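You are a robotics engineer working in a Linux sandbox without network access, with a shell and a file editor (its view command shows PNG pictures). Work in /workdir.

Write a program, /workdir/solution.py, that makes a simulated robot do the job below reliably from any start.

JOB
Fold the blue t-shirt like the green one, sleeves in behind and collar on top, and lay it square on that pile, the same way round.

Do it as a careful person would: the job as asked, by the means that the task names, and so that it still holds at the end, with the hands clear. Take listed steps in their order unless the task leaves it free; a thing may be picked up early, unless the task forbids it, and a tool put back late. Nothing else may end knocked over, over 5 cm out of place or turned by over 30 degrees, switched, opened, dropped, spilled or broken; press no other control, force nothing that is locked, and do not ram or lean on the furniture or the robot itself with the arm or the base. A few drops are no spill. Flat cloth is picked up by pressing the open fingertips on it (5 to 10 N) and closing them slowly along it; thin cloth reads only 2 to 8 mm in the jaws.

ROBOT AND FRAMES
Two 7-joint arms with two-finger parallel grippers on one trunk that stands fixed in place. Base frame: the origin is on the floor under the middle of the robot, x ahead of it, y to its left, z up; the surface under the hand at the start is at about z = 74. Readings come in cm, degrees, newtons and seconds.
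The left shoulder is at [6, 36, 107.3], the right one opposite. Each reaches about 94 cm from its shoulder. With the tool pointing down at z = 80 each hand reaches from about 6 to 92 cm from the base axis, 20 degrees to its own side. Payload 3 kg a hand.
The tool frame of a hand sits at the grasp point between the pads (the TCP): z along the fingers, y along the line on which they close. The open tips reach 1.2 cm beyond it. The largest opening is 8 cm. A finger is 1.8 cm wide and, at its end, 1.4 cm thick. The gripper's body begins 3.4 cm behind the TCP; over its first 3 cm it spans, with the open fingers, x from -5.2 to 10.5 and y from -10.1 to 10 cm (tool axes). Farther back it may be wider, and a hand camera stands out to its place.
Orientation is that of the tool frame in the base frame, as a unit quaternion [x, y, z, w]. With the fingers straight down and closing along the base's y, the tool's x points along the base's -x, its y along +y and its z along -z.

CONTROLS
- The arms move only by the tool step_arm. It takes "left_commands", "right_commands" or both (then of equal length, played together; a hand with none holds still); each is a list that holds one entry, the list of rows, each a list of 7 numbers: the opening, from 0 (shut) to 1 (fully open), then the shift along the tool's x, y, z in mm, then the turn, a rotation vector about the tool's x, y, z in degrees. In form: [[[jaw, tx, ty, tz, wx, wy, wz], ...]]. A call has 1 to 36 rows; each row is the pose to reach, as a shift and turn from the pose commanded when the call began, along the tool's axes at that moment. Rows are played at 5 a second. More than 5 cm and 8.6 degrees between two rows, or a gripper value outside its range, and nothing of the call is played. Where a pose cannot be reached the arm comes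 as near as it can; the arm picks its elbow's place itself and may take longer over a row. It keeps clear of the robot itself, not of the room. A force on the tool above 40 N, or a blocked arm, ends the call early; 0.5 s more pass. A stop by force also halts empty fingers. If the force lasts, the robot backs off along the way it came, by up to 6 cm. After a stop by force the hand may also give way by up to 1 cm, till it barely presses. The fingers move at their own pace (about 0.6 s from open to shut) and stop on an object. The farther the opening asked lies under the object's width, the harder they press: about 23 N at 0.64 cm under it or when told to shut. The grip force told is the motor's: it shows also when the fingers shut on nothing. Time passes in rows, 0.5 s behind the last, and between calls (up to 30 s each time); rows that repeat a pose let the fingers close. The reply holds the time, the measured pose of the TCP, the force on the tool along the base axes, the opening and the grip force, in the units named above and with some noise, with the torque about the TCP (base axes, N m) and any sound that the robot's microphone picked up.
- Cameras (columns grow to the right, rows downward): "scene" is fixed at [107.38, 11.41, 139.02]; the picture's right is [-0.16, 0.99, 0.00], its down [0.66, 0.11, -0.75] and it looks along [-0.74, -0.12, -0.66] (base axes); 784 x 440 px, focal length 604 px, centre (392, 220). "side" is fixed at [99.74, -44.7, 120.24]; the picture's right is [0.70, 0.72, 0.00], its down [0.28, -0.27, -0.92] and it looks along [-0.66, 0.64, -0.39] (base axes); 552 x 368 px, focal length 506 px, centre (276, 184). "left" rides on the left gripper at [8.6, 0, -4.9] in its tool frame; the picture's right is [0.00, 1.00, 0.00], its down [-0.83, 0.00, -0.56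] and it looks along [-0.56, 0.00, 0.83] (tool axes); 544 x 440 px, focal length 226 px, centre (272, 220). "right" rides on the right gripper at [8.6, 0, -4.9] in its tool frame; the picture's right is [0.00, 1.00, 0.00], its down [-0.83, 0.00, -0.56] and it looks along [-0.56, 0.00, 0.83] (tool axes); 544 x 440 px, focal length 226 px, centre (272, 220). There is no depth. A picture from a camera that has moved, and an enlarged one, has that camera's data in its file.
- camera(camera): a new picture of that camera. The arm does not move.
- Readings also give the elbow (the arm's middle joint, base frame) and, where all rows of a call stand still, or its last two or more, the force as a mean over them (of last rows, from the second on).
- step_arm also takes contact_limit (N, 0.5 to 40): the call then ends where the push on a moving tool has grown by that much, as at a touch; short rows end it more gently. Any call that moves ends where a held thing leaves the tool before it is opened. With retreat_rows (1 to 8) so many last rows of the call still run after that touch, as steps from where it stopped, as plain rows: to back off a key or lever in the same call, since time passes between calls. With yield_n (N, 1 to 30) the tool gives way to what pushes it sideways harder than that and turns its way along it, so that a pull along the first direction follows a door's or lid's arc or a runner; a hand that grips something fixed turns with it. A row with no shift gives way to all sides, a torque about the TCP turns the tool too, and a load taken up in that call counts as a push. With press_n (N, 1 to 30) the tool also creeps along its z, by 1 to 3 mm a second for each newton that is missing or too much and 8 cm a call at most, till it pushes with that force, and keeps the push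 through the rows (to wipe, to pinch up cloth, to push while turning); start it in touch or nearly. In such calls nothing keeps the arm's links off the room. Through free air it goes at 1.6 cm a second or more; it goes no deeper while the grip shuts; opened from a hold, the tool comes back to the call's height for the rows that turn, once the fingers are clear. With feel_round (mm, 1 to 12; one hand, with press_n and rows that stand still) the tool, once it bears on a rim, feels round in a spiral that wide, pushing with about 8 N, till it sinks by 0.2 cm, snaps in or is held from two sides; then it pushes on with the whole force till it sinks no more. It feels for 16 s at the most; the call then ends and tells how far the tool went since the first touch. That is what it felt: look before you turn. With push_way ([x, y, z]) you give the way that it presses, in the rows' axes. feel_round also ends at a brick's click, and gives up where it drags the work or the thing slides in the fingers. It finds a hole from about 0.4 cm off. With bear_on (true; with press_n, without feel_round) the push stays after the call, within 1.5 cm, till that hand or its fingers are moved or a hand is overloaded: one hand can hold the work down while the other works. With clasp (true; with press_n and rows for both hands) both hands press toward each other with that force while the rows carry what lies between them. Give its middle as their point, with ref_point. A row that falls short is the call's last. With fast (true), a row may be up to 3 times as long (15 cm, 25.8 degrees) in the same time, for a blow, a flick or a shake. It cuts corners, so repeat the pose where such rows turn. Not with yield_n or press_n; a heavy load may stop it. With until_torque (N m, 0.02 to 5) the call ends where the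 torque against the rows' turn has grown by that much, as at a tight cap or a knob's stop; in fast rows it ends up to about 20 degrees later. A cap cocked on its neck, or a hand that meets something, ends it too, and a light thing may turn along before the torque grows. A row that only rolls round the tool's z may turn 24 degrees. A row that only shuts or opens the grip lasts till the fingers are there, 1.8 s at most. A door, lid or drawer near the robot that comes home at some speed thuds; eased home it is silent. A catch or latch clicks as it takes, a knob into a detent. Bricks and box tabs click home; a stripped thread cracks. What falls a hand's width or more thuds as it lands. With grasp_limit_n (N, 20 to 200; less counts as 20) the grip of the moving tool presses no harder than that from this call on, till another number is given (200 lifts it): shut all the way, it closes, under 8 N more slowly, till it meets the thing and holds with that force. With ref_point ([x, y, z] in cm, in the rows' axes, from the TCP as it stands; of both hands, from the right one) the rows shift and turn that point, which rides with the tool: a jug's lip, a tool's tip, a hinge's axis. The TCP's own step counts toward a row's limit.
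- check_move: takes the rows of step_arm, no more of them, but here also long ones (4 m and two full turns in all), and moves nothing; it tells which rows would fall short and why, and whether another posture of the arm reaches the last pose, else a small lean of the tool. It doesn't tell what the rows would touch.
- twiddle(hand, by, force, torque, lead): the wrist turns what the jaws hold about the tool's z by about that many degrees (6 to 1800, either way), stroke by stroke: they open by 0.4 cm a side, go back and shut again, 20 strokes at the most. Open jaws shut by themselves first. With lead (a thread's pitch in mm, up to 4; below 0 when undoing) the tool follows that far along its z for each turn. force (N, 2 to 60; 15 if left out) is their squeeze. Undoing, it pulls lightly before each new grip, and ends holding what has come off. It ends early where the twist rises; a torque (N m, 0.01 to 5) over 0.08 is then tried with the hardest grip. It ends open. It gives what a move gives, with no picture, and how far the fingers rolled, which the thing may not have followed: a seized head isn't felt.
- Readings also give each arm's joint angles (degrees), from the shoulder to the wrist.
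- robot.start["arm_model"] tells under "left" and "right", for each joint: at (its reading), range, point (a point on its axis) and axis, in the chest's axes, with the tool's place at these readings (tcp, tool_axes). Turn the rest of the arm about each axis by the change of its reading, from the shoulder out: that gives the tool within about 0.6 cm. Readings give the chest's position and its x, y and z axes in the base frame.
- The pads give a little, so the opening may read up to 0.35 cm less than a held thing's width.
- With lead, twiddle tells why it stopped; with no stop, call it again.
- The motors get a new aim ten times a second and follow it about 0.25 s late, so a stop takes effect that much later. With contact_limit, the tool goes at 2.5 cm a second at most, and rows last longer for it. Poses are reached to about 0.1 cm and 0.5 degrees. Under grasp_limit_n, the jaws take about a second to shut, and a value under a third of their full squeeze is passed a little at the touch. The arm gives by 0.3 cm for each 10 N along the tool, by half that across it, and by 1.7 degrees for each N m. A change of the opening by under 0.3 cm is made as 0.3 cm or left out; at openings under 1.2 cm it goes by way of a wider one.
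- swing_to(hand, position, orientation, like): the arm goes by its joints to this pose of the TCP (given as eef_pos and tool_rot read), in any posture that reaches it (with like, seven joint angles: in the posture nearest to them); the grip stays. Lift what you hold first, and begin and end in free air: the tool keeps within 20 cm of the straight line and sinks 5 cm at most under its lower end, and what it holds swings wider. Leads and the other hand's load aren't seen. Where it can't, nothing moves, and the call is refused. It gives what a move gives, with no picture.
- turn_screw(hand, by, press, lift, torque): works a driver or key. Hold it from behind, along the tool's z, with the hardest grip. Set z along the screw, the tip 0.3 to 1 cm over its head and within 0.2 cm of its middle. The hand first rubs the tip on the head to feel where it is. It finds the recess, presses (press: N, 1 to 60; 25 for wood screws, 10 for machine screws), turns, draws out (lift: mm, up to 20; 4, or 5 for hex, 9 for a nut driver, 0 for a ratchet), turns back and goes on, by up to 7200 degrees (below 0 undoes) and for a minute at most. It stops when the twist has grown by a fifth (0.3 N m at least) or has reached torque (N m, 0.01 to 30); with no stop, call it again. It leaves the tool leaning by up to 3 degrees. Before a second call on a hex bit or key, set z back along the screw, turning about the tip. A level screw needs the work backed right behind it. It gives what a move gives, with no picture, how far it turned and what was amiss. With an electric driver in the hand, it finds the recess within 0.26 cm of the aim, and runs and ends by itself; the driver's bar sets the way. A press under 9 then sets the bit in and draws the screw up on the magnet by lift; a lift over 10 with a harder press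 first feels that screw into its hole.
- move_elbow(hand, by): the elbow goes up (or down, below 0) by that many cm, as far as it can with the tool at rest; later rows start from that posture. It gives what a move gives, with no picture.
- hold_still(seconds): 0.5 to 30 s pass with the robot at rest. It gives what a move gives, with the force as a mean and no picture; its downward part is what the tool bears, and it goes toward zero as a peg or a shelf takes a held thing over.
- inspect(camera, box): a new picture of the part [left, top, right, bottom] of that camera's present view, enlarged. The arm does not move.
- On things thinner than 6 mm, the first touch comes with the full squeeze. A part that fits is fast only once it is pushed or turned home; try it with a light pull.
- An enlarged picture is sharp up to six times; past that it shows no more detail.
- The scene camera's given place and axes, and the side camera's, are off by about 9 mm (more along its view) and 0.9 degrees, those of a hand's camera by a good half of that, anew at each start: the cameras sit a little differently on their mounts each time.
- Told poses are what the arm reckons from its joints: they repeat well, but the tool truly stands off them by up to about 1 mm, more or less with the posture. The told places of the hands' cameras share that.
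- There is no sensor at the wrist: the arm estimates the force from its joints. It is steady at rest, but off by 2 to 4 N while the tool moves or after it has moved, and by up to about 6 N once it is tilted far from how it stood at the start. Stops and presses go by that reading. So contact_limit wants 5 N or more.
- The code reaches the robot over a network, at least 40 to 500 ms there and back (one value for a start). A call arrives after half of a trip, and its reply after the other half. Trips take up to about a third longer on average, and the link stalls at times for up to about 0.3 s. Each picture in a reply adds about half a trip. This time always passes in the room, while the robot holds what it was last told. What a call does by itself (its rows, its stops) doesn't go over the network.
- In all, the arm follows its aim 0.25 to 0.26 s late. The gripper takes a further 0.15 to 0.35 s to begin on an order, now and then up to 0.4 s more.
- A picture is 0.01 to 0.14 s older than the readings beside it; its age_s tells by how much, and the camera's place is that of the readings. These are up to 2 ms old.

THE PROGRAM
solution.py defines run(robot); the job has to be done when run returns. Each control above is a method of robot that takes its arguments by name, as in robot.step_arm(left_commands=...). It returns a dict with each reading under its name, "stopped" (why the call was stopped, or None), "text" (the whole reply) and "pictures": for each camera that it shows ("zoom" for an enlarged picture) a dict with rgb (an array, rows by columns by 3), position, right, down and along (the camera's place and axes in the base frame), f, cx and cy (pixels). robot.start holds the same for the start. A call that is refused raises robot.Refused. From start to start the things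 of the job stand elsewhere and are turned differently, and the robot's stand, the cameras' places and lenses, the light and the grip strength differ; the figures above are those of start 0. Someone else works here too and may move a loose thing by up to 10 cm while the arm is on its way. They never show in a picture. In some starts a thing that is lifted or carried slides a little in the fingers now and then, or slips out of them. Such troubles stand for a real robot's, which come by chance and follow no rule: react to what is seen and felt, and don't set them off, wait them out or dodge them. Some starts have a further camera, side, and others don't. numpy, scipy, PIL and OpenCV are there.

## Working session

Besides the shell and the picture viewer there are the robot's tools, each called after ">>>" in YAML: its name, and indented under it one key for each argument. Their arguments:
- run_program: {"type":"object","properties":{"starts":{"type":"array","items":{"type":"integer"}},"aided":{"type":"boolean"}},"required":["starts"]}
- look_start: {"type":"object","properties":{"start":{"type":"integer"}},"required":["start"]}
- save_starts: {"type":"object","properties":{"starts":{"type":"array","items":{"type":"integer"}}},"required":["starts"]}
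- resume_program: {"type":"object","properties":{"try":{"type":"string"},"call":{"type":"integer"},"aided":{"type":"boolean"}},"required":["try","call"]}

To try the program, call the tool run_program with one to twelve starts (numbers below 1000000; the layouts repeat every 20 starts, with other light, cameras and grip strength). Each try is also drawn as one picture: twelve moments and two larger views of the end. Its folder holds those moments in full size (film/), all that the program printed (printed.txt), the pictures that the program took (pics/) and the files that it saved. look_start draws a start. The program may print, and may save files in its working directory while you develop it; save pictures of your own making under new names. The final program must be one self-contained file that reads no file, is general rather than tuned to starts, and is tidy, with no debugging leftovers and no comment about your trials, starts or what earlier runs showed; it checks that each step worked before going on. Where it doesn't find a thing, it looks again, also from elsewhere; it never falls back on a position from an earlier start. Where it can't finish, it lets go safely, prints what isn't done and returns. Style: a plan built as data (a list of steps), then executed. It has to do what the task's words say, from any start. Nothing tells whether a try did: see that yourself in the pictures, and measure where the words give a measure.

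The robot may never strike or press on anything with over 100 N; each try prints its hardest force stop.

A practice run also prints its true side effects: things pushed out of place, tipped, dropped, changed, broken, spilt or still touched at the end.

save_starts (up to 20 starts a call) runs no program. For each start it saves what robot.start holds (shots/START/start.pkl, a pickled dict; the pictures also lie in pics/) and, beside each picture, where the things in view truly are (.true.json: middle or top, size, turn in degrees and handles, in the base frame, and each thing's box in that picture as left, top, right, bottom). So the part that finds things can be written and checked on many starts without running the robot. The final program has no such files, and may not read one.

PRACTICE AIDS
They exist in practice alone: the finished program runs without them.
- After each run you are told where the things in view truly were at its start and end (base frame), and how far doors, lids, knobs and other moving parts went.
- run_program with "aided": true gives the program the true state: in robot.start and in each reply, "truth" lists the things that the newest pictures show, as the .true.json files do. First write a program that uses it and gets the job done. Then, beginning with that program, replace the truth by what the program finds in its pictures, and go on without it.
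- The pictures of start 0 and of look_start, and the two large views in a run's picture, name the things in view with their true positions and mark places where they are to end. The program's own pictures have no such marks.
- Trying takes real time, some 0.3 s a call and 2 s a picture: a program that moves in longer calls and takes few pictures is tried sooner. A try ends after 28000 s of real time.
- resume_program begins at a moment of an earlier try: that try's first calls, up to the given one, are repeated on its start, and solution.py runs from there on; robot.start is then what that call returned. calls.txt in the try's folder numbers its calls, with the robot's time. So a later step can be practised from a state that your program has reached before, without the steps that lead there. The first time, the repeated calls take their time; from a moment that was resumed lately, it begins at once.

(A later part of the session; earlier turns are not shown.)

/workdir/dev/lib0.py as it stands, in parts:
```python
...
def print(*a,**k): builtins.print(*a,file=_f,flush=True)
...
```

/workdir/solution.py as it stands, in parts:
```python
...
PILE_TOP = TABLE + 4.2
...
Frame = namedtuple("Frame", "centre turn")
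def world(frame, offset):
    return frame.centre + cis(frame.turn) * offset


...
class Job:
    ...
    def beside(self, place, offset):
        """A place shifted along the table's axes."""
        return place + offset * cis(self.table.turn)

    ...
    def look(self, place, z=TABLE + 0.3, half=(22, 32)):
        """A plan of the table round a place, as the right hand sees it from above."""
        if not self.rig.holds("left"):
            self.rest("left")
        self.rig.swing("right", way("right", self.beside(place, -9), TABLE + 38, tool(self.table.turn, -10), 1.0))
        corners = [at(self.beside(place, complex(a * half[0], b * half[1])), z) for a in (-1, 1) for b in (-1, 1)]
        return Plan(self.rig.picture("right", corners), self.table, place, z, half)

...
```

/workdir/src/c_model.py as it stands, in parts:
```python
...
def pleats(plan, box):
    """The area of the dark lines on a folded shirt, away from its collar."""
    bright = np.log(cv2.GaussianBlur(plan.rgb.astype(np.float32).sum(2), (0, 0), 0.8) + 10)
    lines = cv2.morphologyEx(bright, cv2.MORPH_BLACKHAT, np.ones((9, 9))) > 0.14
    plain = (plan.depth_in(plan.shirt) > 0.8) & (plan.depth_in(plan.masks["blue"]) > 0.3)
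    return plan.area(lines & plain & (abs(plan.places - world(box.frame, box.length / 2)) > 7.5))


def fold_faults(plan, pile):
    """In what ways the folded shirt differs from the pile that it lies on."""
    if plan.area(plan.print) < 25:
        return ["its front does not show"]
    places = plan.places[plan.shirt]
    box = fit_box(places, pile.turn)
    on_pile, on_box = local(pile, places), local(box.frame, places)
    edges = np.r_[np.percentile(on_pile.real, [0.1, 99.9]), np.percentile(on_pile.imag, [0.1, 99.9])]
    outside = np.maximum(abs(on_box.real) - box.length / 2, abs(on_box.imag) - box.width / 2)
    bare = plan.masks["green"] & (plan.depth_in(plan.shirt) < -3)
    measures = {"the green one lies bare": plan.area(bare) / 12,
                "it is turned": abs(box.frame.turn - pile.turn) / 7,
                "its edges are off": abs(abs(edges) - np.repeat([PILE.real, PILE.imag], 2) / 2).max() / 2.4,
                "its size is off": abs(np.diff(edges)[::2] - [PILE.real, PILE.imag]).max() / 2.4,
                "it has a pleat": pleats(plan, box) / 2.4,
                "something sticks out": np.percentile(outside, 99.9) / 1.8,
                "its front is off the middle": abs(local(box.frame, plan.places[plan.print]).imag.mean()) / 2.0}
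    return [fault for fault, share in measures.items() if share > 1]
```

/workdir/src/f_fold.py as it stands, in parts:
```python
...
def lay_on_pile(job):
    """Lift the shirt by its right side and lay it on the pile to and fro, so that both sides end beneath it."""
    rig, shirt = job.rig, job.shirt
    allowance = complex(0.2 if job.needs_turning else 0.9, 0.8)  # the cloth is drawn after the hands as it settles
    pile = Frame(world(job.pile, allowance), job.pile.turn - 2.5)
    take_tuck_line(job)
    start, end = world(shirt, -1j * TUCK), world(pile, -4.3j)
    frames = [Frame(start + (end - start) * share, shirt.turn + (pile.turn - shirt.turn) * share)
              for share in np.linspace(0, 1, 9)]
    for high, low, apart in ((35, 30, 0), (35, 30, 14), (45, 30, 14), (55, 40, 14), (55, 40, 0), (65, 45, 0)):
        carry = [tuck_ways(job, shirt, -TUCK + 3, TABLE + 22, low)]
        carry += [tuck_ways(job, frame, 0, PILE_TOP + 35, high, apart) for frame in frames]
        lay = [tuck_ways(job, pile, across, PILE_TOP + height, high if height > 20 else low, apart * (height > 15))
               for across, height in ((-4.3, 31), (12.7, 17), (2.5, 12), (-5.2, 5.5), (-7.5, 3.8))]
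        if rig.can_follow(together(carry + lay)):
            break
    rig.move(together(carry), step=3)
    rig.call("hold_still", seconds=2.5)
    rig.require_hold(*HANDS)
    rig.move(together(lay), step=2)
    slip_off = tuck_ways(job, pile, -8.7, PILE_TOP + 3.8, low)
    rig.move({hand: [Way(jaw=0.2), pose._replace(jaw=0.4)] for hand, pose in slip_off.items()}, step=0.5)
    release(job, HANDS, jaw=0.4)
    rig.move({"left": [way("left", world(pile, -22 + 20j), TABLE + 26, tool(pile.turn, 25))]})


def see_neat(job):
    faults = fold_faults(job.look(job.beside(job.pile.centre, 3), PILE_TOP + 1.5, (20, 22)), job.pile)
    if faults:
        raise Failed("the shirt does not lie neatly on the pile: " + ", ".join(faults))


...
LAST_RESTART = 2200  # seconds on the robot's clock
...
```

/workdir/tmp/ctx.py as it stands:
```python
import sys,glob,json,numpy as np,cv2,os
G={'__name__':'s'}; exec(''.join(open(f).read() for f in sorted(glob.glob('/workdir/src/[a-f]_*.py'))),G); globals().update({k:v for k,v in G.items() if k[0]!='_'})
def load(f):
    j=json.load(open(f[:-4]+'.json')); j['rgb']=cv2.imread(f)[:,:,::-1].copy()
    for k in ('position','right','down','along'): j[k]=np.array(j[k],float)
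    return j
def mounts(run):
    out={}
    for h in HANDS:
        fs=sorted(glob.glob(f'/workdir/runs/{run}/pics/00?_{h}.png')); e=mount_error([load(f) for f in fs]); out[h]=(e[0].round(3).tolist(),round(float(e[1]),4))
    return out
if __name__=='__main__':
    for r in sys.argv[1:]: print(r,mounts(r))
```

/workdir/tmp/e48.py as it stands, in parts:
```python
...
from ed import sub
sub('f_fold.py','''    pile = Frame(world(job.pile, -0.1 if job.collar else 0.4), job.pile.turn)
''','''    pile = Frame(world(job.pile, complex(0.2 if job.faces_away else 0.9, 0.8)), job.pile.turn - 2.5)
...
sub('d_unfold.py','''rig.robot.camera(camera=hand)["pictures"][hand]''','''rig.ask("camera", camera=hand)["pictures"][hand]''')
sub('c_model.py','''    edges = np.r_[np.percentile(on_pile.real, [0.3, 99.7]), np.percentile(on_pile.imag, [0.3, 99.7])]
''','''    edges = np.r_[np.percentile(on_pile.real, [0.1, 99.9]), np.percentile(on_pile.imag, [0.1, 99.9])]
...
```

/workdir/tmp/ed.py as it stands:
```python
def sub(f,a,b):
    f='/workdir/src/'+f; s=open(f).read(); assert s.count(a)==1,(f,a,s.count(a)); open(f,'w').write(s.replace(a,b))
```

```bash
cd /workdir && ls runs/046_start300 runs/042_start81; python tmp/sum.py 042 2>&1 | cut -c1-260 | head -60; python tmp/sum.py 036 2>&1 | cut -c1-260 | head -50
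```

```text
runs/042_start81:
calls.txt
film
film.png
film001_scene.jpg
film002_side.jpg
film003_scene.jpg
film004_side.jpg
film005_scene.jpg
film006_side.jpg
film007_scene.jpg
film008_side.jpg
film009_scene.jpg
film010_side.jpg
film011_scene.jpg
film012_side.jpg
film013_scene.jpg
film014_side.jpg
film015_scene.jpg
film016_side.jpg
film017_scene.jpg
film018_side.jpg
film019_scene.jpg
film020_side.jpg
film021_scene.jpg
film022_side.jpg
log.txt
p001.pkl
p002.pkl
p003.pkl
p004.pkl
p005.pkl
p006.pkl
p007.pkl
p008.pkl
p009.pkl
p010.pkl
p011.pkl
p012.pkl
p013.pkl
p014.pkl
p015.pkl
p016.pkl
p017.pkl
p018.pkl
p019.pkl
p020.pkl
p021.pkl
p022.pkl
p023.pkl
p024.pkl
p025.pkl
p026.pkl
p027.pkl
p028.pkl
p029.pkl
p030.pkl
p031.pkl
p032.pkl
p033.pkl
p034.pkl
p035.pkl
p036.pkl
p037.pkl
p038.pkl
p039.pkl
p040.pkl
p041.pkl
p042.pkl
p043.pkl
p044.pkl
p045.pkl
p046.pkl
p047.pkl
pics
plan002.png
plan003.png
plan004.png
plan005.png
plan006.png
plan007.png
plan008.png
plan009.png
plan010.png
plan011.png
plan012.png
plan013.png
plan014.png
plan015.png
plan016.png
plan017.png
plan018.png
plan019.png
plan020.png
plan021.png
plan022.png
plan023.png
plan024.png
plan025.png
plan026.png
plan027.png
plan028.png
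plan029.png
plan030.png
plan031.png
plan032.png
plan033.png
plan034.png
plan035.png
plan036.png
plan037.png
plan038.png
plan039.png
plan040.png
plan041.png
plan042.png
plan043.png
plan044.png
plan045.png
plan046.png
plan047.png
printed.txt
see006.png
see007.png
see008.png
see009.png
see011.png
see013.png
see014.png
see021.png
see022.png
see024.png
see025.png
see027.png
see029.png
see038.png
see039.png
see040.png
see041.png
see043.png
see045.png
see046.png
solution.py
state003.pkl
state006.pkl
state007.pkl
state008.pkl
state009.pkl
state012.pkl
state018.pkl
state021.pkl
state022.pkl
state024.pkl
state025.pkl
state028.pkl
state032.pkl
state038.pkl
state039.pkl
state040.pkl
state041.pkl
state044.pkl

runs/046_start300:
calls.txt
film
film.png
pics
printed.txt
solution.py
042_start11 tr.42 tr.42 tr.36 >40 tr.37 tr.37 tr.40 >39 tr.38 tr.38 tr.38 >46 >47 tl.36 tl.36 tl.52 >42 tr.37 tr.37 tr.29 [fit10 1.0] Sl.46/r.42 Sl.34/r.42 Sl.74/r.40 [hem11-] FAIL(the shirt's lower half does not lie flat) [fit12 1.44] FAIL(the shirt does not 
    tr.40 tr.40 tr.18 >43 >45 tl.51 tl.42 tl.38 >39 tr.37 tr.37 tr.42 [fit18 0.81] FAIL(the shirt does not lie flat enough to tell its corners) ->1 @1738
    tr.40 tr.40 tr.00 tr.96 tr.96 tr.18 >41 tr.37 tr.37 tr.38 >45 >46 tl.49 tl.39 tl.43 >42 tr.44 tr.44 tr.40 [fit25 1.21] FAIL(the shirt does not lie flat enough to tell its corners) ->1 @2337
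    tr.38 tr.38 tr.00 tr.96 tr.96 tr.49 >45 >48 tl.51 tl.31 tl.65 >42 tr.39 tr.39 tr.35 [fit31 0.31] Sl.49/r.44 Sl.20/r.44 Sl.38/r.46 [hem32+] FAIL(the left hand would not reach the shirt's right side) ->1 @3086
    tr.39 tr.39 tr.36 >41 tr.34 tr.34 tr.37 >39 tr.39 tr.39 tr.41 >42 tr.34 tr.34 tr.22 >47 >47 tl.48 tl.38 tl.62 >39 tr.40 tr.40 tr.34 [fit41 0.88] FAIL(the left hand reaches neither sleeve) ->1 @3941
    tr.34 tr.34 tr.37 >41 tr.40 tr.40 tr.43 >41 tr.40 tr.40 tr.00 tr.02 tr.02 tr.00 tr.47 tr.47 tr.22 >46 >47 tl.44 tl.44 tl.46 >41 tr.43 tr.43 tr.38 [fit49 1.45] FAIL(the shirt does not lie flat enough to tell its corners) ->1 @4837
    tr.39 tr.39 tr.62 >32 tr.42 tr.42 tr.34 >47 >48 tl.38 tl.38 tl.46 >42 tr.40 tr.40 tr.36 [fit56 0.27] FAIL(swing_to was refused: it found no way there; nothing moved) Sl.52/r.38 Sl.42/r.38 [ 5451] Traceback (most r [ 5451] END
042_start31 tr.40 tr.40 tr.33 >41 tr.40 tr.40 tr.41 >44 >47 tl.44 tl.44 tl.37 >41 tr.37 tr.37 tr.41 [fit9 0.86] FAIL(the shirt does not lie flat enough to tell its corners) ->1 @888
    tr.40 tr.40 tr.37 >41 tr.40 tr.40 tr.44 >45 >47 tl.51 tl.40 tl.59 >42 tr.40 tr.40 tr.48 [fit16 0.8] Sl.51/r.40 Sl.33/r.40 Sl.37/r.41 [hem17+] Ml.48/r.37 Ml.37/r.37 Ml.41/r.48 [body18-] FAIL(the shirt does not lie flat with its print up) [fit19 1.05] ->2 @1
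    tr.40 tr.40 tr.33 >42 tr.40 tr.40 tr.33 >46 >48 tl.55 tl.37 tl.63 >43 tr.37 tr.37 tr.37 [fit28 0.58] Sl.48/r.37 Sl.37/r.37 Sl.85/r.37 [hem29-] FAIL(the shirt's lower half does not lie flat) [fit30 1.46] FAIL(the shirt does not lie flat enough to tell its c
    tr.40 tr.40 tr.44 >44 >48 tl.51 tl.40 tl.67 >42 tr.40 tr.40 tr.44 [fit36 0.51] FAIL(an upper corner is covered) [fit37 0.5] ->2 @3453 FAIL(an upper corner is covered) ->1 @3468
    tr.40 tr.40 tr.44 >43 >45 tl.48 tl.07 tl.70 >42 tr.40 tr.40 tr.37 [fit43 0.29] Sl.51/r.40 Sl.40/r.40 Sl.74/r.44 [hem44+] Ml.40/r.37 Ml.40/r.37 Ml.41/r.41 [body45-] FAIL(the shirt does not lie flat with its print up) [fit46 0.41] ->2 @4475 Sl.51/r.40 Sl.40/
    tr.40 tr.40 tr.48 >44 >45 tl.48 tl.48 tl.67 >39 tr.40 tr.40 tr.67 [fit54 1.3] FAIL(the shirt does not lie flat enough to tell its corners) ->1 @5263
    tr.40 tr.40 tr.00 tr.92 tr.92 tr.33 [ 5412] Traceback (most r [ 5412] END
042_start51 tr.45 tr.45 tr.35 >39 tr.42 tr.42 tr.48 >41 tr.38 tr.38 tr.22 >44 >45 tl.45 tl.45 tl.62 >40 tr.35 tr.35 tr.38 [fit10 0.52] Sl.50/r.35 Sl.40/r.35 Sl.42/r.35 [hem11+] Ml.51/r.40 Ml.42/r.40 Ml.38/r.32 [body12+] Hl.46/r.38 Hl.35/r.38 Hl.38/r.38 [half13
042_start71 tr.41 tr.41 tr.31 >41 tr.40 tr.40 tr.38 >40 tr.44 tr.44 tr.38 >42 tr.37 tr.37 tr.34 >46 >49 tl.40 tl.40 tl.42 >42 tr.41 tr.41 tr.38 [fit11 1.04] Sl.51/r.40 Sl.31/r.40 Sl.61/r.38 [hem12+] Ml.54/r.42 Ml.54/r.42 Ml.38/r.42 [body13-] FAIL(the shirt doe
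    tr.43 tr.43 tr.38 >42 tr.35 tr.35 tr.35 >39 tr.43 tr.43 tr.67 tr.43 tr.43 tr.43 >26 tr.39 tr.39 tr.24 >34 tr.40 tr.40 tr.46 >40 tr.36 tr.36 tr.47 >35 tr.42 tr.42 tr.61 tr.44 tr.44 tr.41 >33 tr.35 tr.35 tr.38 >44 >46 tl.52 tl.42 tl.45 >42 tr.45 tr.45 tr.22 
    tr.38 tr.38 tr.70 >38 tr.43 tr.42 tr.46 >39 tr.40 tr.40 tr.48 >41 tr.40 tr.40 tr.46 >39 tr.38 tr.38 tr.46 >36 tr.41 tr.41 tr.44 >40 tr.40 tr.40 tr.39 [ 5428] Traceback (most r [ 5428] END
042_start81 tl.42 tl.42 tl.66 >38 tl.42 tl.42 tl.32 >44 tr.35 tr.35 tr.34 [fit6 0.59] Sl.47/r.40 Sl.37/r.40 Sl.36/r.36 [hem7+] Ml.51/r.42 Ml.41/r.42 Ml.38/r.29 [body8+] Hl.51/r.45 Hl.41/r.45 Hl.48/r.34 [half9+] [half11+] Pl.28/r.29 Pl.26/r.29 Pl.55/r.67 [neat1
    tl.54 tl.24 tl.71 >30 tl.35 tl.35 tl.00 tl.01 tl.01 tl.36 >45 tr.35 tr.35 tr.31 [fit21 0.68] Sl.49/r.37 Sl.20/r.37 Sl.48/r.36 [hem22+] Ml.47/r.38 Ml.37/r.38 Ml.36/r.38 [body24+] Hl.51/r.38 Hl.51/r.38 Hl.36/r.43 [half25+] [half27+] Pl.24/r.31 Pl.24/r.31 Pl.
    tl.42 tl.42 tl.95 >14 tl.38 tl.40 tl.48 >27 tl.34 tl.34 tl.27 >39 tl.35 tl.35 tl.45 >38 tl.34 tl.34 tl.38 >45 tr.40 tr.40 tr.38 [fit38 0.6] Sl.54/r.35 Sl.24/r.35 Sl.43/r.38 [hem39+] Ml.41/r.35 Ml.41/r.35 Ml.41/r.38 [body40+] Hl.49/r.38 Hl.49/r.38 Hl.39/r.4
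042_start83 tl.42 tl.42 tl.34 >38 tl.42 tl.42 tl.36 >40 tl.34 tl.34 tl.44 >43 tr.39 tr.39 tr.44 [fit7 0.8] Sl.50/r.37 Sl.21/r.37 Sl.47/r.47 [hem8+] Ml.45/r.39 Ml.16/r.39 Ml.42/r.34 [body11+] Hl.47/r.37 Hl.37/r.37 Hl.44/r.44 [half12+] [half14+] Pl.25/r.28 Pl.25
042_start89 tl.41 tl.41 tl.51 >37 tl.38 tl.38 tl.36 >35 tl.32 tl.32 tl.69 tl.41 tl.41 tl.45 >30 tl.41 tl.41 tl.60 tl.41 tl.41 tl.27 >44 tr.35 tr.35 tr.48 [fit12 0.65] FAIL(the shirt does not lie flat enough to tell its corners) ->1 @1448
    tl.53 tl.53 tl.36 >44 tr.38 tr.38 tr.36 [fit17 0.43] Sl.44/r.41 Sl.14/r.41 Sl.18/r.36 [hem18+] Ml.53/r.38 Ml.32/r.38 Ml.36/r.39 [body20+] Hl.47/r.35 Hl.17/r.35 Hl.36/r.36 [half21+] [half23+] Pl.25/r.31 Pl.25/r.31 Pl.45/r.63 [neat25 []] FAIL(the arm was sto
042_start90 tl.41 tl.41 tl.64 >38 tl.35 tl.35 tl.41 >36 tl.41 tl.41 tl.46 >46 tr.41 tr.41 tr.46 [fit7 0.53] Sl.47/r.41 Sl.35/r.41 Sl.61/r.41 [hem8+] Ml.49/r.35 Ml.49/r.35 Ml.32/r.32 [body10+] Hl.47/r.38 Hl.18/r.38 Hl.38/r.41 [half11+] [half13+] Pl.31/r.25 Pl.3
042_start91 tr.41 tr.41 tr.29 >41 tr.39 tr.39 tr.42 >38 tr.39 tr.39 tr.44 >39 tr.39 tr.39 tr.46 >42 tr.41 tr.41 tr.44 >45 >48 tl.35 tl.35 tl.27 >43 tr.41 tr.41 tr.46 [fit12 0.58] FAIL(the shirt does not lie flat enough to tell its corners) ->1 @1350
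    tr.41 tr.41 tr.50 >43 >46 tl.45 tl.16 tl.48 >42 tr.41 tr.39 tr.23 [fit18 1.4] FAIL(the shirt does not lie flat enough to tell its corners) ->1 @1915
    tr.39 tr.39 tr.42 >49 >51 tl.51 tl.30 tl.67 >45 tr.39 tr.39 tr.65 [fit24 0.63] Sl.47/r.43 Sl.37/r.43 Sl.78/r.48 [hem25-] FAIL(the shirt's lower half does not lie flat) [fit26 0.71] ->2 @2683 Sl.54/r.41 Sl.35/r.41 Sl.67/r.25 [hem27-] FAIL(the shirt's lower 
    tr.43 tr.43 tr.42 >36 tr.45 tr.45 tr.44 >38 tr.41 tr.41 tr.42 >43 >44 tl.45 tl.37 tl.65 >38 tr.39 tr.39 tr.40 [fit35 1.1] FAIL(an upper corner is covered) [fit36 1.09] ->2 @3519 FAIL(an upper corner is covered) ->1 @3540
    tr.41 tr.41 tr.42 >44 >45 tl.39 tl.39 tl.42 >38 tr.41 tr.41 tr.27 [fit42 1.31] FAIL(the shirt does not lie flat enough to tell its corners) ->1 @3973
    tr.39 tr.39 tr.44 >43 >48 tl.43 tl.43 tl.48 >44 tr.37 tr.37 tr.40 [fit48 1.0] FAIL(the shirt does not lie flat enough to tell its corners) ->1 @4582
    tr.41 tr.41 tr.23 >41 tr.39 tr.39 tr.42 >44 >45 tl.39 tl.39 tl.42 >40 tr.39 tr.39 tr.67 [fit55 0.9] FAIL(an upper corner is covered) [fit56 0.9] ->2 @5208 FAIL(an upper corner is covered) ->1 @5226
    tr.37 tr.37 tr.42 >45 >46 tl.47 tl.39 tl.34 >43 [ 5410] Traceback (most r [ 5410] END
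042_start95 tl.38 tl.38 tl.41 >38 tl.38 tl.38 tl.38 >37 tl.35 tl.35 tl.43 >42 tl.41 tl.41 tl.41 >40 tl.41 tl.41 tl.26 >45 tr.41 tr.41 tr.49 [fit9 0.4] Sl.52/r.35 Sl.35/r.35 Sl.52/r.38 [hem10+] Ml.47/r.38 Ml.35/r.38 Ml.38/r.41 [body12+] Hl.55/r.38 Hl.35/r.38 Hl
    tl.52 tl.23 tl.38 >33 tl.38 tl.38 tl.41 >46 tr.41 tr.41 tr.32 [fit25 0.52] Sl.47/r.41 Sl.38/r.41 Sl.41/r.38 [hem26+] Ml.52/r.38 Ml.32/r.38 Ml.35/r.41 [body28+] Hl.38/r.41 Hl.38/r.41 Hl.38/r.41 [half29+] [half31+] Pl.31/r.31 Pl.31/r.28 Pl.52/r.38 Pr.80 Pr.8
    tl.38 tl.38 tl.61 >25 tl.41 tl.41 tl.61 tl.41 tl.41 tl.41 >41 tl.38 tl.38 tl.35 >42 tl.44 tl.44 tl.46 >42 tl.35 tl.35 tl.41 >44 tr.38 tr.38 tr.46 [fit45 0.82] FAIL(swing_to was refused: it found no way there; nothing moved) Sl.38/r.35 Sl.38/r.35 Sl.67/r.38
    tl.44 tl.44 tl.00 tl.02 tl.02 tl.29 [ 5415] Traceback (most r [ 5415] END
042_start98 tl.38 tl.38 tl.48 >38 tl.35 tl.35 tl.45 >37 tl.35 tl.35 tl.42 >42 tl.42 tl.42 tl.45 >43 tr.45 tr.45 tr.51 [fit8 0.98] Sl.51/r.38 Sl.42/r.38 Sl.42/r.61 [hem9+] Ml.54/r.42 Ml.22/r.42 Ml.38/r.45 [body12+] Hl.45/r.42 Hl.35/r.42 Hl.42/r.58 [half13+] [ha
042_start99 tl.42 tl.42 tl.66 >38 tl.35 tl.35 tl.37 >35 tl.35 tl.35 tl.41 >44 tr.40 tr.40 tr.37 [fit7 0.86] Sl.54/r.39 Sl.33/r.39 Sl.71/r.42 [hem8-] FAIL(the shirt's lower half does not lie flat) [fit9 1.59] FAIL(the shirt does not lie flat enough to tell its 
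    tl.51 tl.51 tl.00 tl.96 tl.96 tl.44 >43 tr.35 tr.35 tr.53 [fit14 0.66] Sl.54/r.44 Sl.23/r.44 Sl.37/r.70 [hem15+] Ml.49/r.39 Ml.39/r.39 Ml.41/r.41 [body16+] Hl.56/r.39 Hl.56/r.39 Hl.36/r.44 [half17+] [half19+] Pl.25/r.27 Pl.25/r.27 Pl.77/r.80 [neat21 []] [ 
Traceback (most recent call last):
  File "/workdir/tmp/sum.py", line 4, in <module>
    for l in open(d+'/log.txt'):
             ~~~~^^^^^^^^^^^^^^
FileNotFoundError: [Errno 2] No such file or directory: '/workdir/runs/036_start60/log.txt'
```

```bash
cd /workdir && python - <<'E'
import glob,os,cv2,numpy as np
ims=[]
for n in (303,308,311,304):
    run=f'runs/046_start{n}'
    fs=sorted(glob.glob(run+'/pics/*zoom.png'),key=lambda f:int(os.path.basename(f).split('_')[0]))
    im=cv2.imread(fs[-1]); print(n,fs[-1],im.shape, sorted(os.listdir(run+'/film'))[-4:])
    ims.append(cv2.resize(im,(800,int(800*im.shape[0]/im.shape[1]))))
h=max(i.shape[0] for i in ims); ims=[np.pad(i,((0,h-i.shape[0]),(0,0),(0,0))) for i in ims]
cv2.imwrite('tmp/v.jpg',np.vstack([np.hstack(ims[:2]),np.hstack(ims[2:])]))
E
```

```text
303 runs/046_start303/pics/163_zoom.png (440, 544, 3) ['08_194s.png', '09_245s.png', '10_296s.png', '11_347s.png']
308 runs/046_start308/pics/279_zoom.png (440, 544, 3) ['08_324s.png', '09_431s.png', '10_535s.png', '11_635s.png']
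311 runs/046_start311/pics/329_zoom.png (440, 544, 3) ['08_319s.png', '09_396s.png', '10_523s.png', '11_643s.png']
304 runs/046_start304/pics/153_zoom.png (440, 544, 3) ['08_177s.png', '09_212s.png', '10_259s.png', '11_292s.png']
```

View /workdir/tmp/v.jpg

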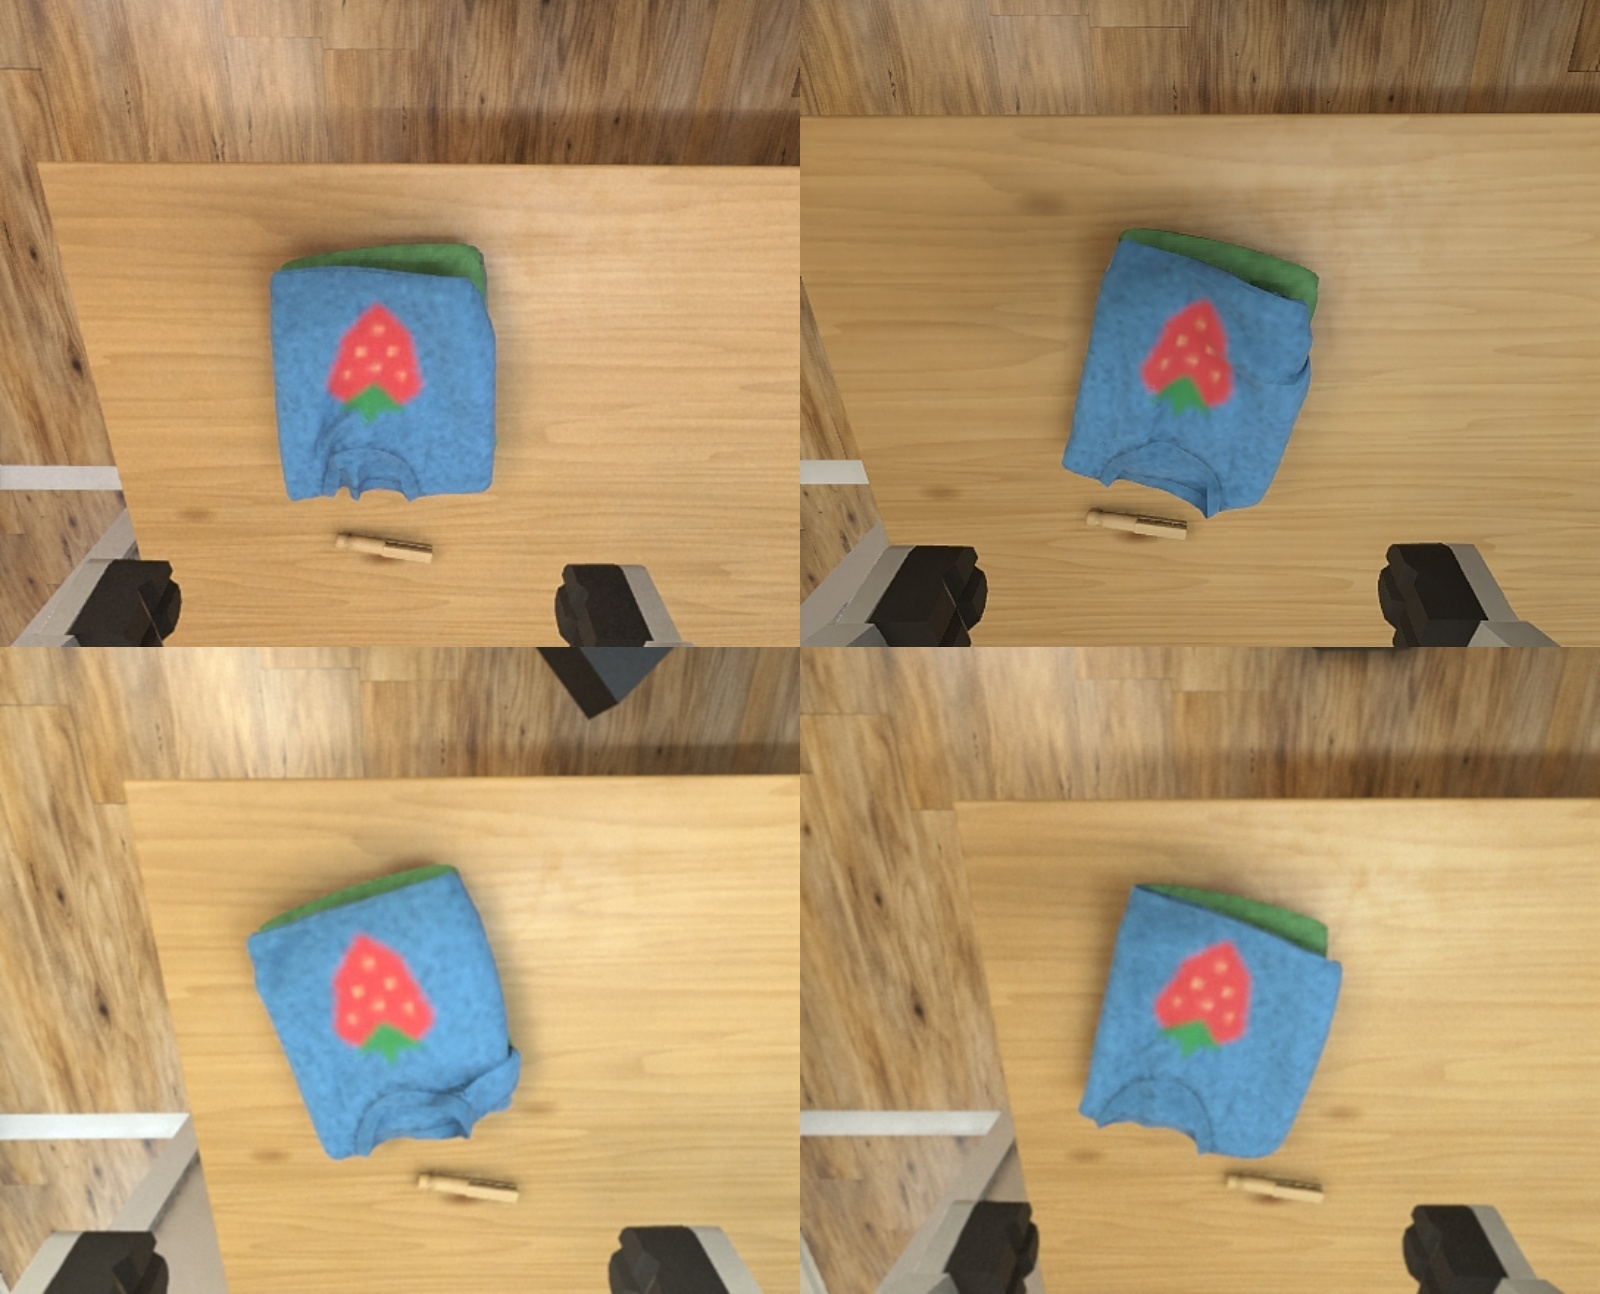

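```bash
cd /workdir && python - <<'E'
exec(open('tmp/ed.py').read())
sub('f_fold.py','''    allowance = complex(0.2 if job.needs_turning else 0.9, 0.8)  # the cloth is drawn after the hands as it settles
    pile = Frame(world(job.pile, allowance), job.pile.turn - 2.5)
''','''    allowance = complex(-0.5 if job.needs_turning else 0.7, 0.8)  # the cloth is drawn after the hands as it settles
    pile = Frame(world(job.pile, allowance), job.pile.turn - 0.5)
''')
sub('f_fold.py','''    faults = fold_faults(job.look(job.beside(job.pile.centre, 3), PILE_TOP + 1.5, (20, 22)), job.pile)
''','''    plan = job.look(job.beside(job.pile.centre, 3), PILE_TOP + 1.5, (20, 22))
    faults = fold_faults(plan, job.pile, strict=job.rig.state["clock"] < LAST_RESTART / 2)
''')
sub('c_model.py','''def fold_faults(plan, pile):
    """In what ways the folded shirt differs from the pile that it lies on."""
''','''def fold_faults(plan, pile, strict=False):
    """In what ways the folded shirt differs from the pile that it lies on; strict counts a slight pleat too."""
''')
sub('c_model.py','pleats(plan, box) / 2.4,','pleats(plan, box) / (1.5 if strict else 2.4),')
E
cat src/[a-f]_*.py > solution.py && awk 'length>120' solution.py; python -m pyflakes solution.py 2>&1 | head; python tmp/mock.py /workdir/solution.py 2>&1 | grep -c "Traceback\|Error"; cp solution.py clean_047.py; cp -r src src_047
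```

```text
python3.13: No module named pyflakes
0
```

>>> run_program:
  starts: [312,313,314,315,316,317,318,319,320,321,322,323]

```text
start 312: the program ran to its end; ended at 342 s after 132 calls; force stops 0; side effects: none; picture: runs/047_start312/film.png
truly, at the start (base frame, cm): blue t-shirt middle [67.7, 12.1, 76.6], its own corners (two of the hem, then the upper outer ends) [[69.2, 11.1, 74.1], [67.2, 17.4, 74.1], [65.8, 21.4, 74.5], [72.5, 3.5, 74.1]], the middle of its top edge [70.1, 23.3, 74.1], 24% lying open; folded green t-shirt middle [69.0, -34.9, 77.1], turned -114.0 degrees; folded grey t-shirt middle [69.9, -34.4, 75.0], turned -117.0 degrees; wooden peg middle [90.0, -27.5, 74.8], turned -10.0 degrees
truly, at the end (base frame, cm): blue t-shirt middle [68.8, -34.0, 79.5], its own corners (two of the hem, then the upper outer ends) [[77.7, -38.0, 78.3], [75.0, -39.9, 79.3], [73.4, -31.8, 79.1], [68.8, -35.0, 78.2]], the middle of its top edge [78.4, -38.6, 79.8], 27% lying open; folded green t-shirt middle [69.3, -34.6, 77.1], turned -116.0 degrees; folded grey t-shirt middle [70.0, -34.3, 75.0], turned -117.0 degrees

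start 313: the program ran to its end; ended at 413 s after 155 calls; force stops 0; side effects: none; picture: runs/047_start313/film.png
truly, at the start (base frame, cm): blue t-shirt middle [66.5, 6.5, 76.6], its own corners (two of the hem, then the upper outer ends) [[68.3, 5.9, 74.1], [64.6, 11.5, 74.1], [62.2, 14.9, 74.5], [73.5, -0.5, 74.1]], the middle of its top edge [65.9, 17.9, 74.1], 24% lying open; folded green t-shirt middle [70.1, -36.2, 77.1], turned -102.0 degrees; folded grey t-shirt middle [71.1, -36.3, 75.0], turned -104.0 degrees; wooden peg middle [90.0, -32.5, 74.8], turned -10.0 degrees; tub middle [85.0, 40.5, 76.5], turned -90.0 degrees
truly, at the end (base frame, cm): blue t-shirt middle [68.7, -36.7, 79.4], its own corners (two of the hem, then the upper outer ends) [[78.3, -37.1, 78.3], [76.9, -43.5, 78.3], [72.4, -33.9, 79.0], [69.0, -37.8, 78.2]], the middle of its top edge [78.9, -38.7, 79.5], 28% lying open; folded green t-shirt middle [69.9, -36.4, 77.1], turned -102.0 degrees; folded grey t-shirt middle [70.8, -36.7, 75.0], turned -104.0 degrees

start 314: the program ran to its end; ended at 556 s after 209 calls; force stops 0; side effects: none; picture: runs/047_start314/film.png
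truly, at the start (base frame, cm): blue t-shirt middle [67.0, -0.8, 76.6], its own corners (two of the hem, then the upper outer ends) [[68.7, -1.7, 74.1], [65.8, 4.4, 74.1], [64.0, 8.2, 74.5], [72.8, -8.8, 74.1]], the middle of its top edge [68.0, 10.6, 74.1], 24% lying open; folded green t-shirt middle [70.8, -34.8, 77.1], turned -91.0 degrees; tub middle [85.0, 35.5, 76.5], turned -90.0 degrees; folded grey t-shirt middle [71.8, -34.6, 75.0], turned -94.0 degrees
truly, at the end (base frame, cm): blue t-shirt middle [70.4, -34.8, 79.7], its own corners (two of the hem, then the upper outer ends) [[79.1, -35.1, 78.5], [77.6, -37.3, 78.9], [71.0, -31.3, 80.4], [72.3, -34.7, 78.2]], the middle of its top edge [80.6, -36.2, 79.7], 26% lying open; folded green t-shirt middle [70.8, -34.7, 77.1], turned -93.0 degrees; folded grey t-shirt middle [71.7, -34.8, 75.0], turned -95.0 degrees

start 315: the program ran to its end; ended at 291 s after 118 calls; force stops 0; side effects: none; picture: runs/047_start315/film.png
truly, at the start (base frame, cm): blue t-shirt middle [72.9, -0.2, 76.6], its own corners (two of the hem, then the upper outer ends) [[74.6, -1.1, 74.1], [72.2, 5.1, 74.1], [70.6, 9.0, 74.5], [78.2, -8.5, 74.1]], the middle of its top edge [74.8, 11.2, 74.1], 24% lying open; folded green t-shirt middle [72.8, -34.4, 77.1], turned -90.0 degrees; folded grey t-shirt middle [73.8, -34.1, 75.0], turned -93.0 degrees
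truly, at the end (base frame, cm): blue t-shirt middle [72.7, -33.7, 79.7], its own corners (two of the hem, then the upper outer ends) [[81.2, -32.9, 78.3], [81.3, -34.5, 78.3], [75.5, -28.6, 79.7], [74.1, -33.7, 78.2]], the middle of its top edge [83.9, -34.1, 79.2], 26% lying open; folded green t-shirt middle [72.9, -34.0, 77.1], turned -92.0 degrees; folded grey t-shirt middle [73.8, -34.0, 75.0], turned -93.0 degrees

start 316: the program ran to its end; ended at 298 s after 121 calls; force stops 0; side effects: none; picture: runs/047_start316/film.png
truly, at the start (base frame, cm): blue t-shirt middle [67.0, -19.3, 76.6], its own corners (two of the hem, then the upper outer ends) [[68.9, -19.3, 74.1], [63.6, -15.2, 74.1], [60.2, -12.7, 74.5], [75.9, -23.6, 74.1]], the middle of its top edge [62.6, -8.7, 74.1], 24% lying open; folded green t-shirt middle [69.8, -43.5, 77.1], turned -80.0 degrees; folded grey t-shirt middle [70.9, -42.3, 75.0], turned -83.0 degrees
truly, at the end (base frame, cm): blue t-shirt middle [69.1, -43.7, 79.3], its own corners (two of the hem, then the upper outer ends) [[77.8, -41.5, 78.3], [77.5, -46.8, 79.2], [70.8, -38.3, 79.4], [71.4, -44.2, 78.2]], the middle of its top edge [80.0, -43.4, 78.8], 28% lying open; folded green t-shirt middle [69.9, -43.3, 77.1], turned -82.0 degrees; folded grey t-shirt middle [71.0, -42.5, 75.0], turned -84.0 degrees

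start 317: the program ran to its end; ended at 258 s after 108 calls; force stops 0; side effects: none; picture: runs/047_start317/film.png
truly, at the start (base frame, cm): blue t-shirt middle [65.6, 18.1, 76.6], its own corners (two of the hem, then the upper outer ends) [[67.4, 17.4, 74.1], [64.0, 23.2, 74.1], [61.9, 26.9, 74.5], [72.1, 10.7, 74.1]], the middle of its top edge [65.7, 29.6, 74.1], 24% lying open; folded green t-shirt middle [65.8, -22.6, 77.1], turned -93.0 degrees; folded grey t-shirt middle [66.8, -22.5, 75.0], turned -95.0 degrees; wooden peg middle [90.0, -17.5, 74.8], turned -10.0 degrees
truly, at the end (base frame, cm): blue t-shirt middle [65.5, -22.5, 79.5], its own corners (two of the hem, then the upper outer ends) [[74.6, -19.9, 78.3], [75.1, -25.1, 78.6], [68.8, -17.1, 79.1], [66.6, -24.7, 78.2]], the middle of its top edge [76.8, -24.8, 78.3], 27% lying open; folded green t-shirt middle [65.8, -22.6, 77.1], turned -93.0 degrees; folded grey t-shirt middle [66.8, -22.5, 75.0], turned -95.0 degrees

start 318: the program ran to its end; ended at 322 s after 118 calls; force stops 0; side effects: none; picture: runs/047_start318/film.png
truly, at the start (base frame, cm): blue t-shirt middle [66.2, -0.5, 76.6], its own corners (two of the hem, then the upper outer ends) [[67.7, -1.7, 74.1], [66.2, 4.8, 74.1], [65.2, 8.9, 74.5], [70.3, -9.5, 74.1]], the middle of its top edge [69.6, 10.4, 74.1], 24% lying open; folded green t-shirt middle [68.8, -36.2, 77.1], turned -75.0 degrees; folded grey t-shirt middle [69.8, -34.9, 75.0], turned -78.0 degrees
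truly, at the end (base frame, cm): blue t-shirt middle [68.6, -36.9, 79.5], its own corners (two of the hem, then the upper outer ends) [[78.8, -28.2, 77.4], [75.5, -41.6, 79.0], [71.8, -32.2, 79.0], [68.2, -37.5, 78.2]], the middle of its top edge [78.6, -32.9, 78.8], 27% lying open; folded green t-shirt middle [68.6, -36.2, 77.1], turned -77.0 degrees; folded grey t-shirt middle [69.6, -35.2, 75.0], turned -79.0 degrees

start 319: the program ran to its end; ended at 315 s after 118 calls; force stops 0; side effects: none; picture: runs/047_start319/film.png
truly, at the start (base frame, cm): blue t-shirt middle [69.6, -7.1, 76.6], its own corners (two of the hem, then the upper outer ends) [[71.2, -8.2, 74.1], [69.3, -1.8, 74.1], [68.0, 2.3, 74.5], [74.2, -15.8, 74.1]], the middle of its top edge [72.4, 4.1, 74.1], 24% lying open; folded green t-shirt middle [68.9, -44.9, 77.1], turned -69.0 degrees; tub middle [85.0, 35.5, 76.5], turned -90.0 degrees; folded grey t-shirt middle [69.8, -44.0, 75.0], turned -72.0 degrees
truly, at the end (base frame, cm): blue t-shirt middle [68.7, -45.2, 79.5], its own corners (two of the hem, then the upper outer ends) [[76.2, -37.6, 78.3], [77.1, -43.3, 78.6], [69.4, -39.3, 79.4], [71.0, -46.3, 78.2]], the middle of its top edge [80.3, -44.0, 78.2], 27% lying open; folded green t-shirt middle [68.7, -45.0, 77.1], turned -71.0 degrees; folded grey t-shirt middle [69.5, -44.3, 75.0], turned -73.0 degrees

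start 320: the program ran to its end; ended at 1209 s after 449 calls; force stops 0; side effects: none; picture: runs/047_start320/film.png
truly, at the start (base frame, cm): blue t-shirt middle [68.2, 2.8, 76.6], its own corners (two of the hem, then the upper outer ends) [[70.1, 2.5, 74.1], [65.6, 7.5, 74.1], [62.8, 10.6, 74.5], [76.1, -3.1, 74.1]], the middle of its top edge [65.9, 14.1, 74.1], 24% lying open; folded green t-shirt middle [67.4, -36.9, 77.1], turned -96.0 degrees; folded grey t-shirt middle [68.4, -37.2, 75.0], turned -99.0 degrees
truly, at the end (base frame, cm): blue t-shirt middle [67.1, -36.7, 79.4], its own corners (two of the hem, then the upper outer ends) [[78.3, -35.1, 78.3], [74.9, -39.6, 78.3], [71.6, -31.9, 79.2], [68.2, -37.8, 78.2]], the middle of its top edge [78.0, -38.5, 78.6], 27% lying open; folded green t-shirt middle [67.6, -36.8, 77.1], turned -99.0 degrees; folded grey t-shirt middle [68.4, -37.5, 75.0], turned -100.0 degrees

start 321: the program ran to its end; ended at 850 s after 318 calls; force stops 0; side effects: none; picture: runs/047_start321/film.png
truly, at the start (base frame, cm): blue t-shirt middle [68.4, 0.4, 76.6], its own corners (two of the hem, then the upper outer ends) [[70.2, -0.2, 74.1], [66.5, 5.3, 74.1], [64.0, 8.8, 74.5], [75.5, -6.5, 74.1]], the middle of its top edge [67.6, 11.8, 74.1], 24% lying open; folded green t-shirt middle [69.9, -35.3, 77.1], turned -66.0 degrees; folded grey t-shirt middle [70.6, -34.7, 75.0], turned -68.0 degrees
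truly, at the end (base frame, cm): blue t-shirt middle [69.7, -35.3, 79.4], its own corners (two of the hem, then the upper outer ends) [[77.5, -30.2, 78.3], [78.0, -32.6, 78.3], [70.6, -29.6, 79.1], [73.0, -35.1, 78.2]], the middle of its top edge [80.6, -32.1, 78.5], 28% lying open; folded green t-shirt middle [69.8, -35.2, 77.1], turned -67.0 degrees; folded grey t-shirt middle [70.6, -34.7, 75.0], turned -69.0 degrees

start 322: the program ran to its end; ended at 586 s after 235 calls; force stops 0; side effects: none; picture: runs/047_start322/film.png
truly, at the start (base frame, cm): blue t-shirt middle [71.2, 4.5, 76.6], its own corners (two of the hem, then the upper outer ends) [[72.9, 3.8, 74.1], [69.9, 9.7, 74.1], [68.0, 13.5, 74.5], [77.3, -3.2, 74.1]], the middle of its top edge [71.9, 16.0, 74.1], 24% lying open; folded green t-shirt middle [69.6, -34.8, 77.1], turned -87.0 degrees; tub middle [85.0, 40.5, 76.5], turned -90.0 degrees; folded grey t-shirt middle [70.7, -34.3, 75.0], turned -90.0 degrees
truly, at the end (base frame, cm): blue t-shirt middle [68.7, -34.7, 79.5], its own corners (two of the hem, then the upper outer ends) [[76.8, -35.1, 78.3], [75.9, -37.5, 79.8], [71.4, -29.4, 79.1], [70.0, -36.3, 78.3]], the middle of its top edge [79.4, -35.5, 78.9], 26% lying open; folded green t-shirt middle [69.6, -34.9, 77.1], turned -89.0 degrees; folded grey t-shirt middle [70.5, -34.6, 75.0], turned -91.0 degrees

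start 323: the program ran to its end; ended at 505 s after 190 calls; force stops 0; side effects: none; picture: runs/047_start323/film.png
truly, at the start (base frame, cm): blue t-shirt middle [69.4, 1.3, 76.6], its own corners (two of the hem, then the upper outer ends) [[71.2, 0.8, 74.1], [67.5, 6.3, 74.1], [65.1, 9.8, 74.5], [76.4, -5.6, 74.1]], the middle of its top edge [68.7, 12.8, 74.1], 24% lying open; folded green t-shirt middle [73.4, -36.4, 77.1], turned -82.0 degrees; folded grey t-shirt middle [74.6, -35.4, 75.0], turned -85.0 degrees
truly, at the end (base frame, cm): blue t-shirt middle [73.3, -36.4, 79.3], its own corners (two of the hem, then the upper outer ends) [[82.5, -32.0, 78.3], [80.5, -38.2, 78.4], [75.5, -30.7, 79.2], [77.1, -36.1, 78.2]], the middle of its top edge [84.2, -38.4, 79.2], 28% lying open; folded green t-shirt middle [73.2, -36.4, 77.1], turned -84.0 degrees; folded grey t-shirt middle [74.3, -35.6, 75.0], turned -86.0 degrees
```

```bash
cd /workdir && cat runs/047_start*/printed.txt | head; python tmp/edges.py 047 2>&1 | cut -c1-200; python tmp/plans.py 047
```

```text
047_start312 half -180 pile (73-22.9j) -6.017737816523265 fold,collar,right,left [ 0.  -1.3  0.6  0.1] turn 1.5 box (-0.8+0.2j) 20.8x18.0 print 0.2 pleat 0.0 []
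047_start313 half -180 pile (72.1-24.6j) -7.501077888497775 fold,collar,right,left [-0.4 -2.2 -0.1 -0.7] turn 1.2 box (-1.4-0.4j) 20.5x17.9 print -0.2 pleat 0.2 []
047_start314 half -180 pile (71.8-24.8j) -7.059283816040136 fold,collar,right,left [ 0.6 -0.4 -0.1 -0.4] turn -2.7 box (-0.1-0.2j) 20.8x18.4 print 0.4 pleat 0.0 []
047_start315 half 0 pile (73.8-22.5j) -5.9997799550590685 fold,collar,right,left [ 0.8 -0.9  1.  -0.8] turn 0.6 box (-0.3+0j) 20.5x16.9 print -0.2 pleat 0.8 []
047_start316 half -180 pile (69.3-25.8j) -7.508661057270359 fold,collar,right,left [-0.3 -0.5 -0.6  0.2] turn 0.5 box (-0.6-0.2j) 22.0x19.5 print -0.9 pleat 0.0 []
047_start317 half 0 pile (66.1-22.3j) -2.408535916350388 fold,collar,right,left [ 0.6  0.3  0.  -0.1] turn 0.2 box -0j 21.2x18.4 print -0.6 pleat 0.0 []
047_start318 half 0 pile (68.9-26.3j) -6.084396404221025 fold,collar,right,left [ 0.9 -0.9  0.  -0.8] turn -0.1 box (-0.2-0.5j) 20.4x17.6 print 0.3 pleat 0.5 []
047_start319 half 0 pile (67.5-27.5j) -7.127450845283306 fold,collar,right,left [ 0.9  0.6 -0.3 -0.3] turn -1.4 box (0.5-0.3j) 21.4x18.5 print -0.9 pleat 0.6 []
047_start320 half 0 pile (69.4-25j) -6.044742778018531 fold,collar,right,left [ 0.6 -1.7  0.9 -0.7] turn 0.5 box (-0.8+0j) 19.9x17.0 print -0.3 pleat 0.0 []
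047_start321 half 0 pile (67.9-24.2j) 1.260455437791336 fold,collar,right,left [ 0.6  0.2 -0.1 -0.1] turn -0.3 box (0.1-0.1j) 21.7x18.7 print -0.6 pleat 0.0 []
047_start322 half -180 pile (70.6-25.4j) -7.239378900204883 fold,collar,right,left [ 0.1 -1.4  0.5 -0.2] turn 0.3 box (-0.9+0.1j) 20.7x18.0 print -0.5 pleat 0.0 []
047_start323 half 0 pile (74.1-23.2j) -7.306445364414401 fold,collar,right,left [ 0.9 -0.4 -0.5  0.3] turn -3.9 box 0j 20.6x19.1 print -1.5 pleat 1.1 []
mean [ 0.46 -0.72  0.11 -0.27 -0.31] sd [0.44 0.81 0.5  0.38 1.54] 12
```

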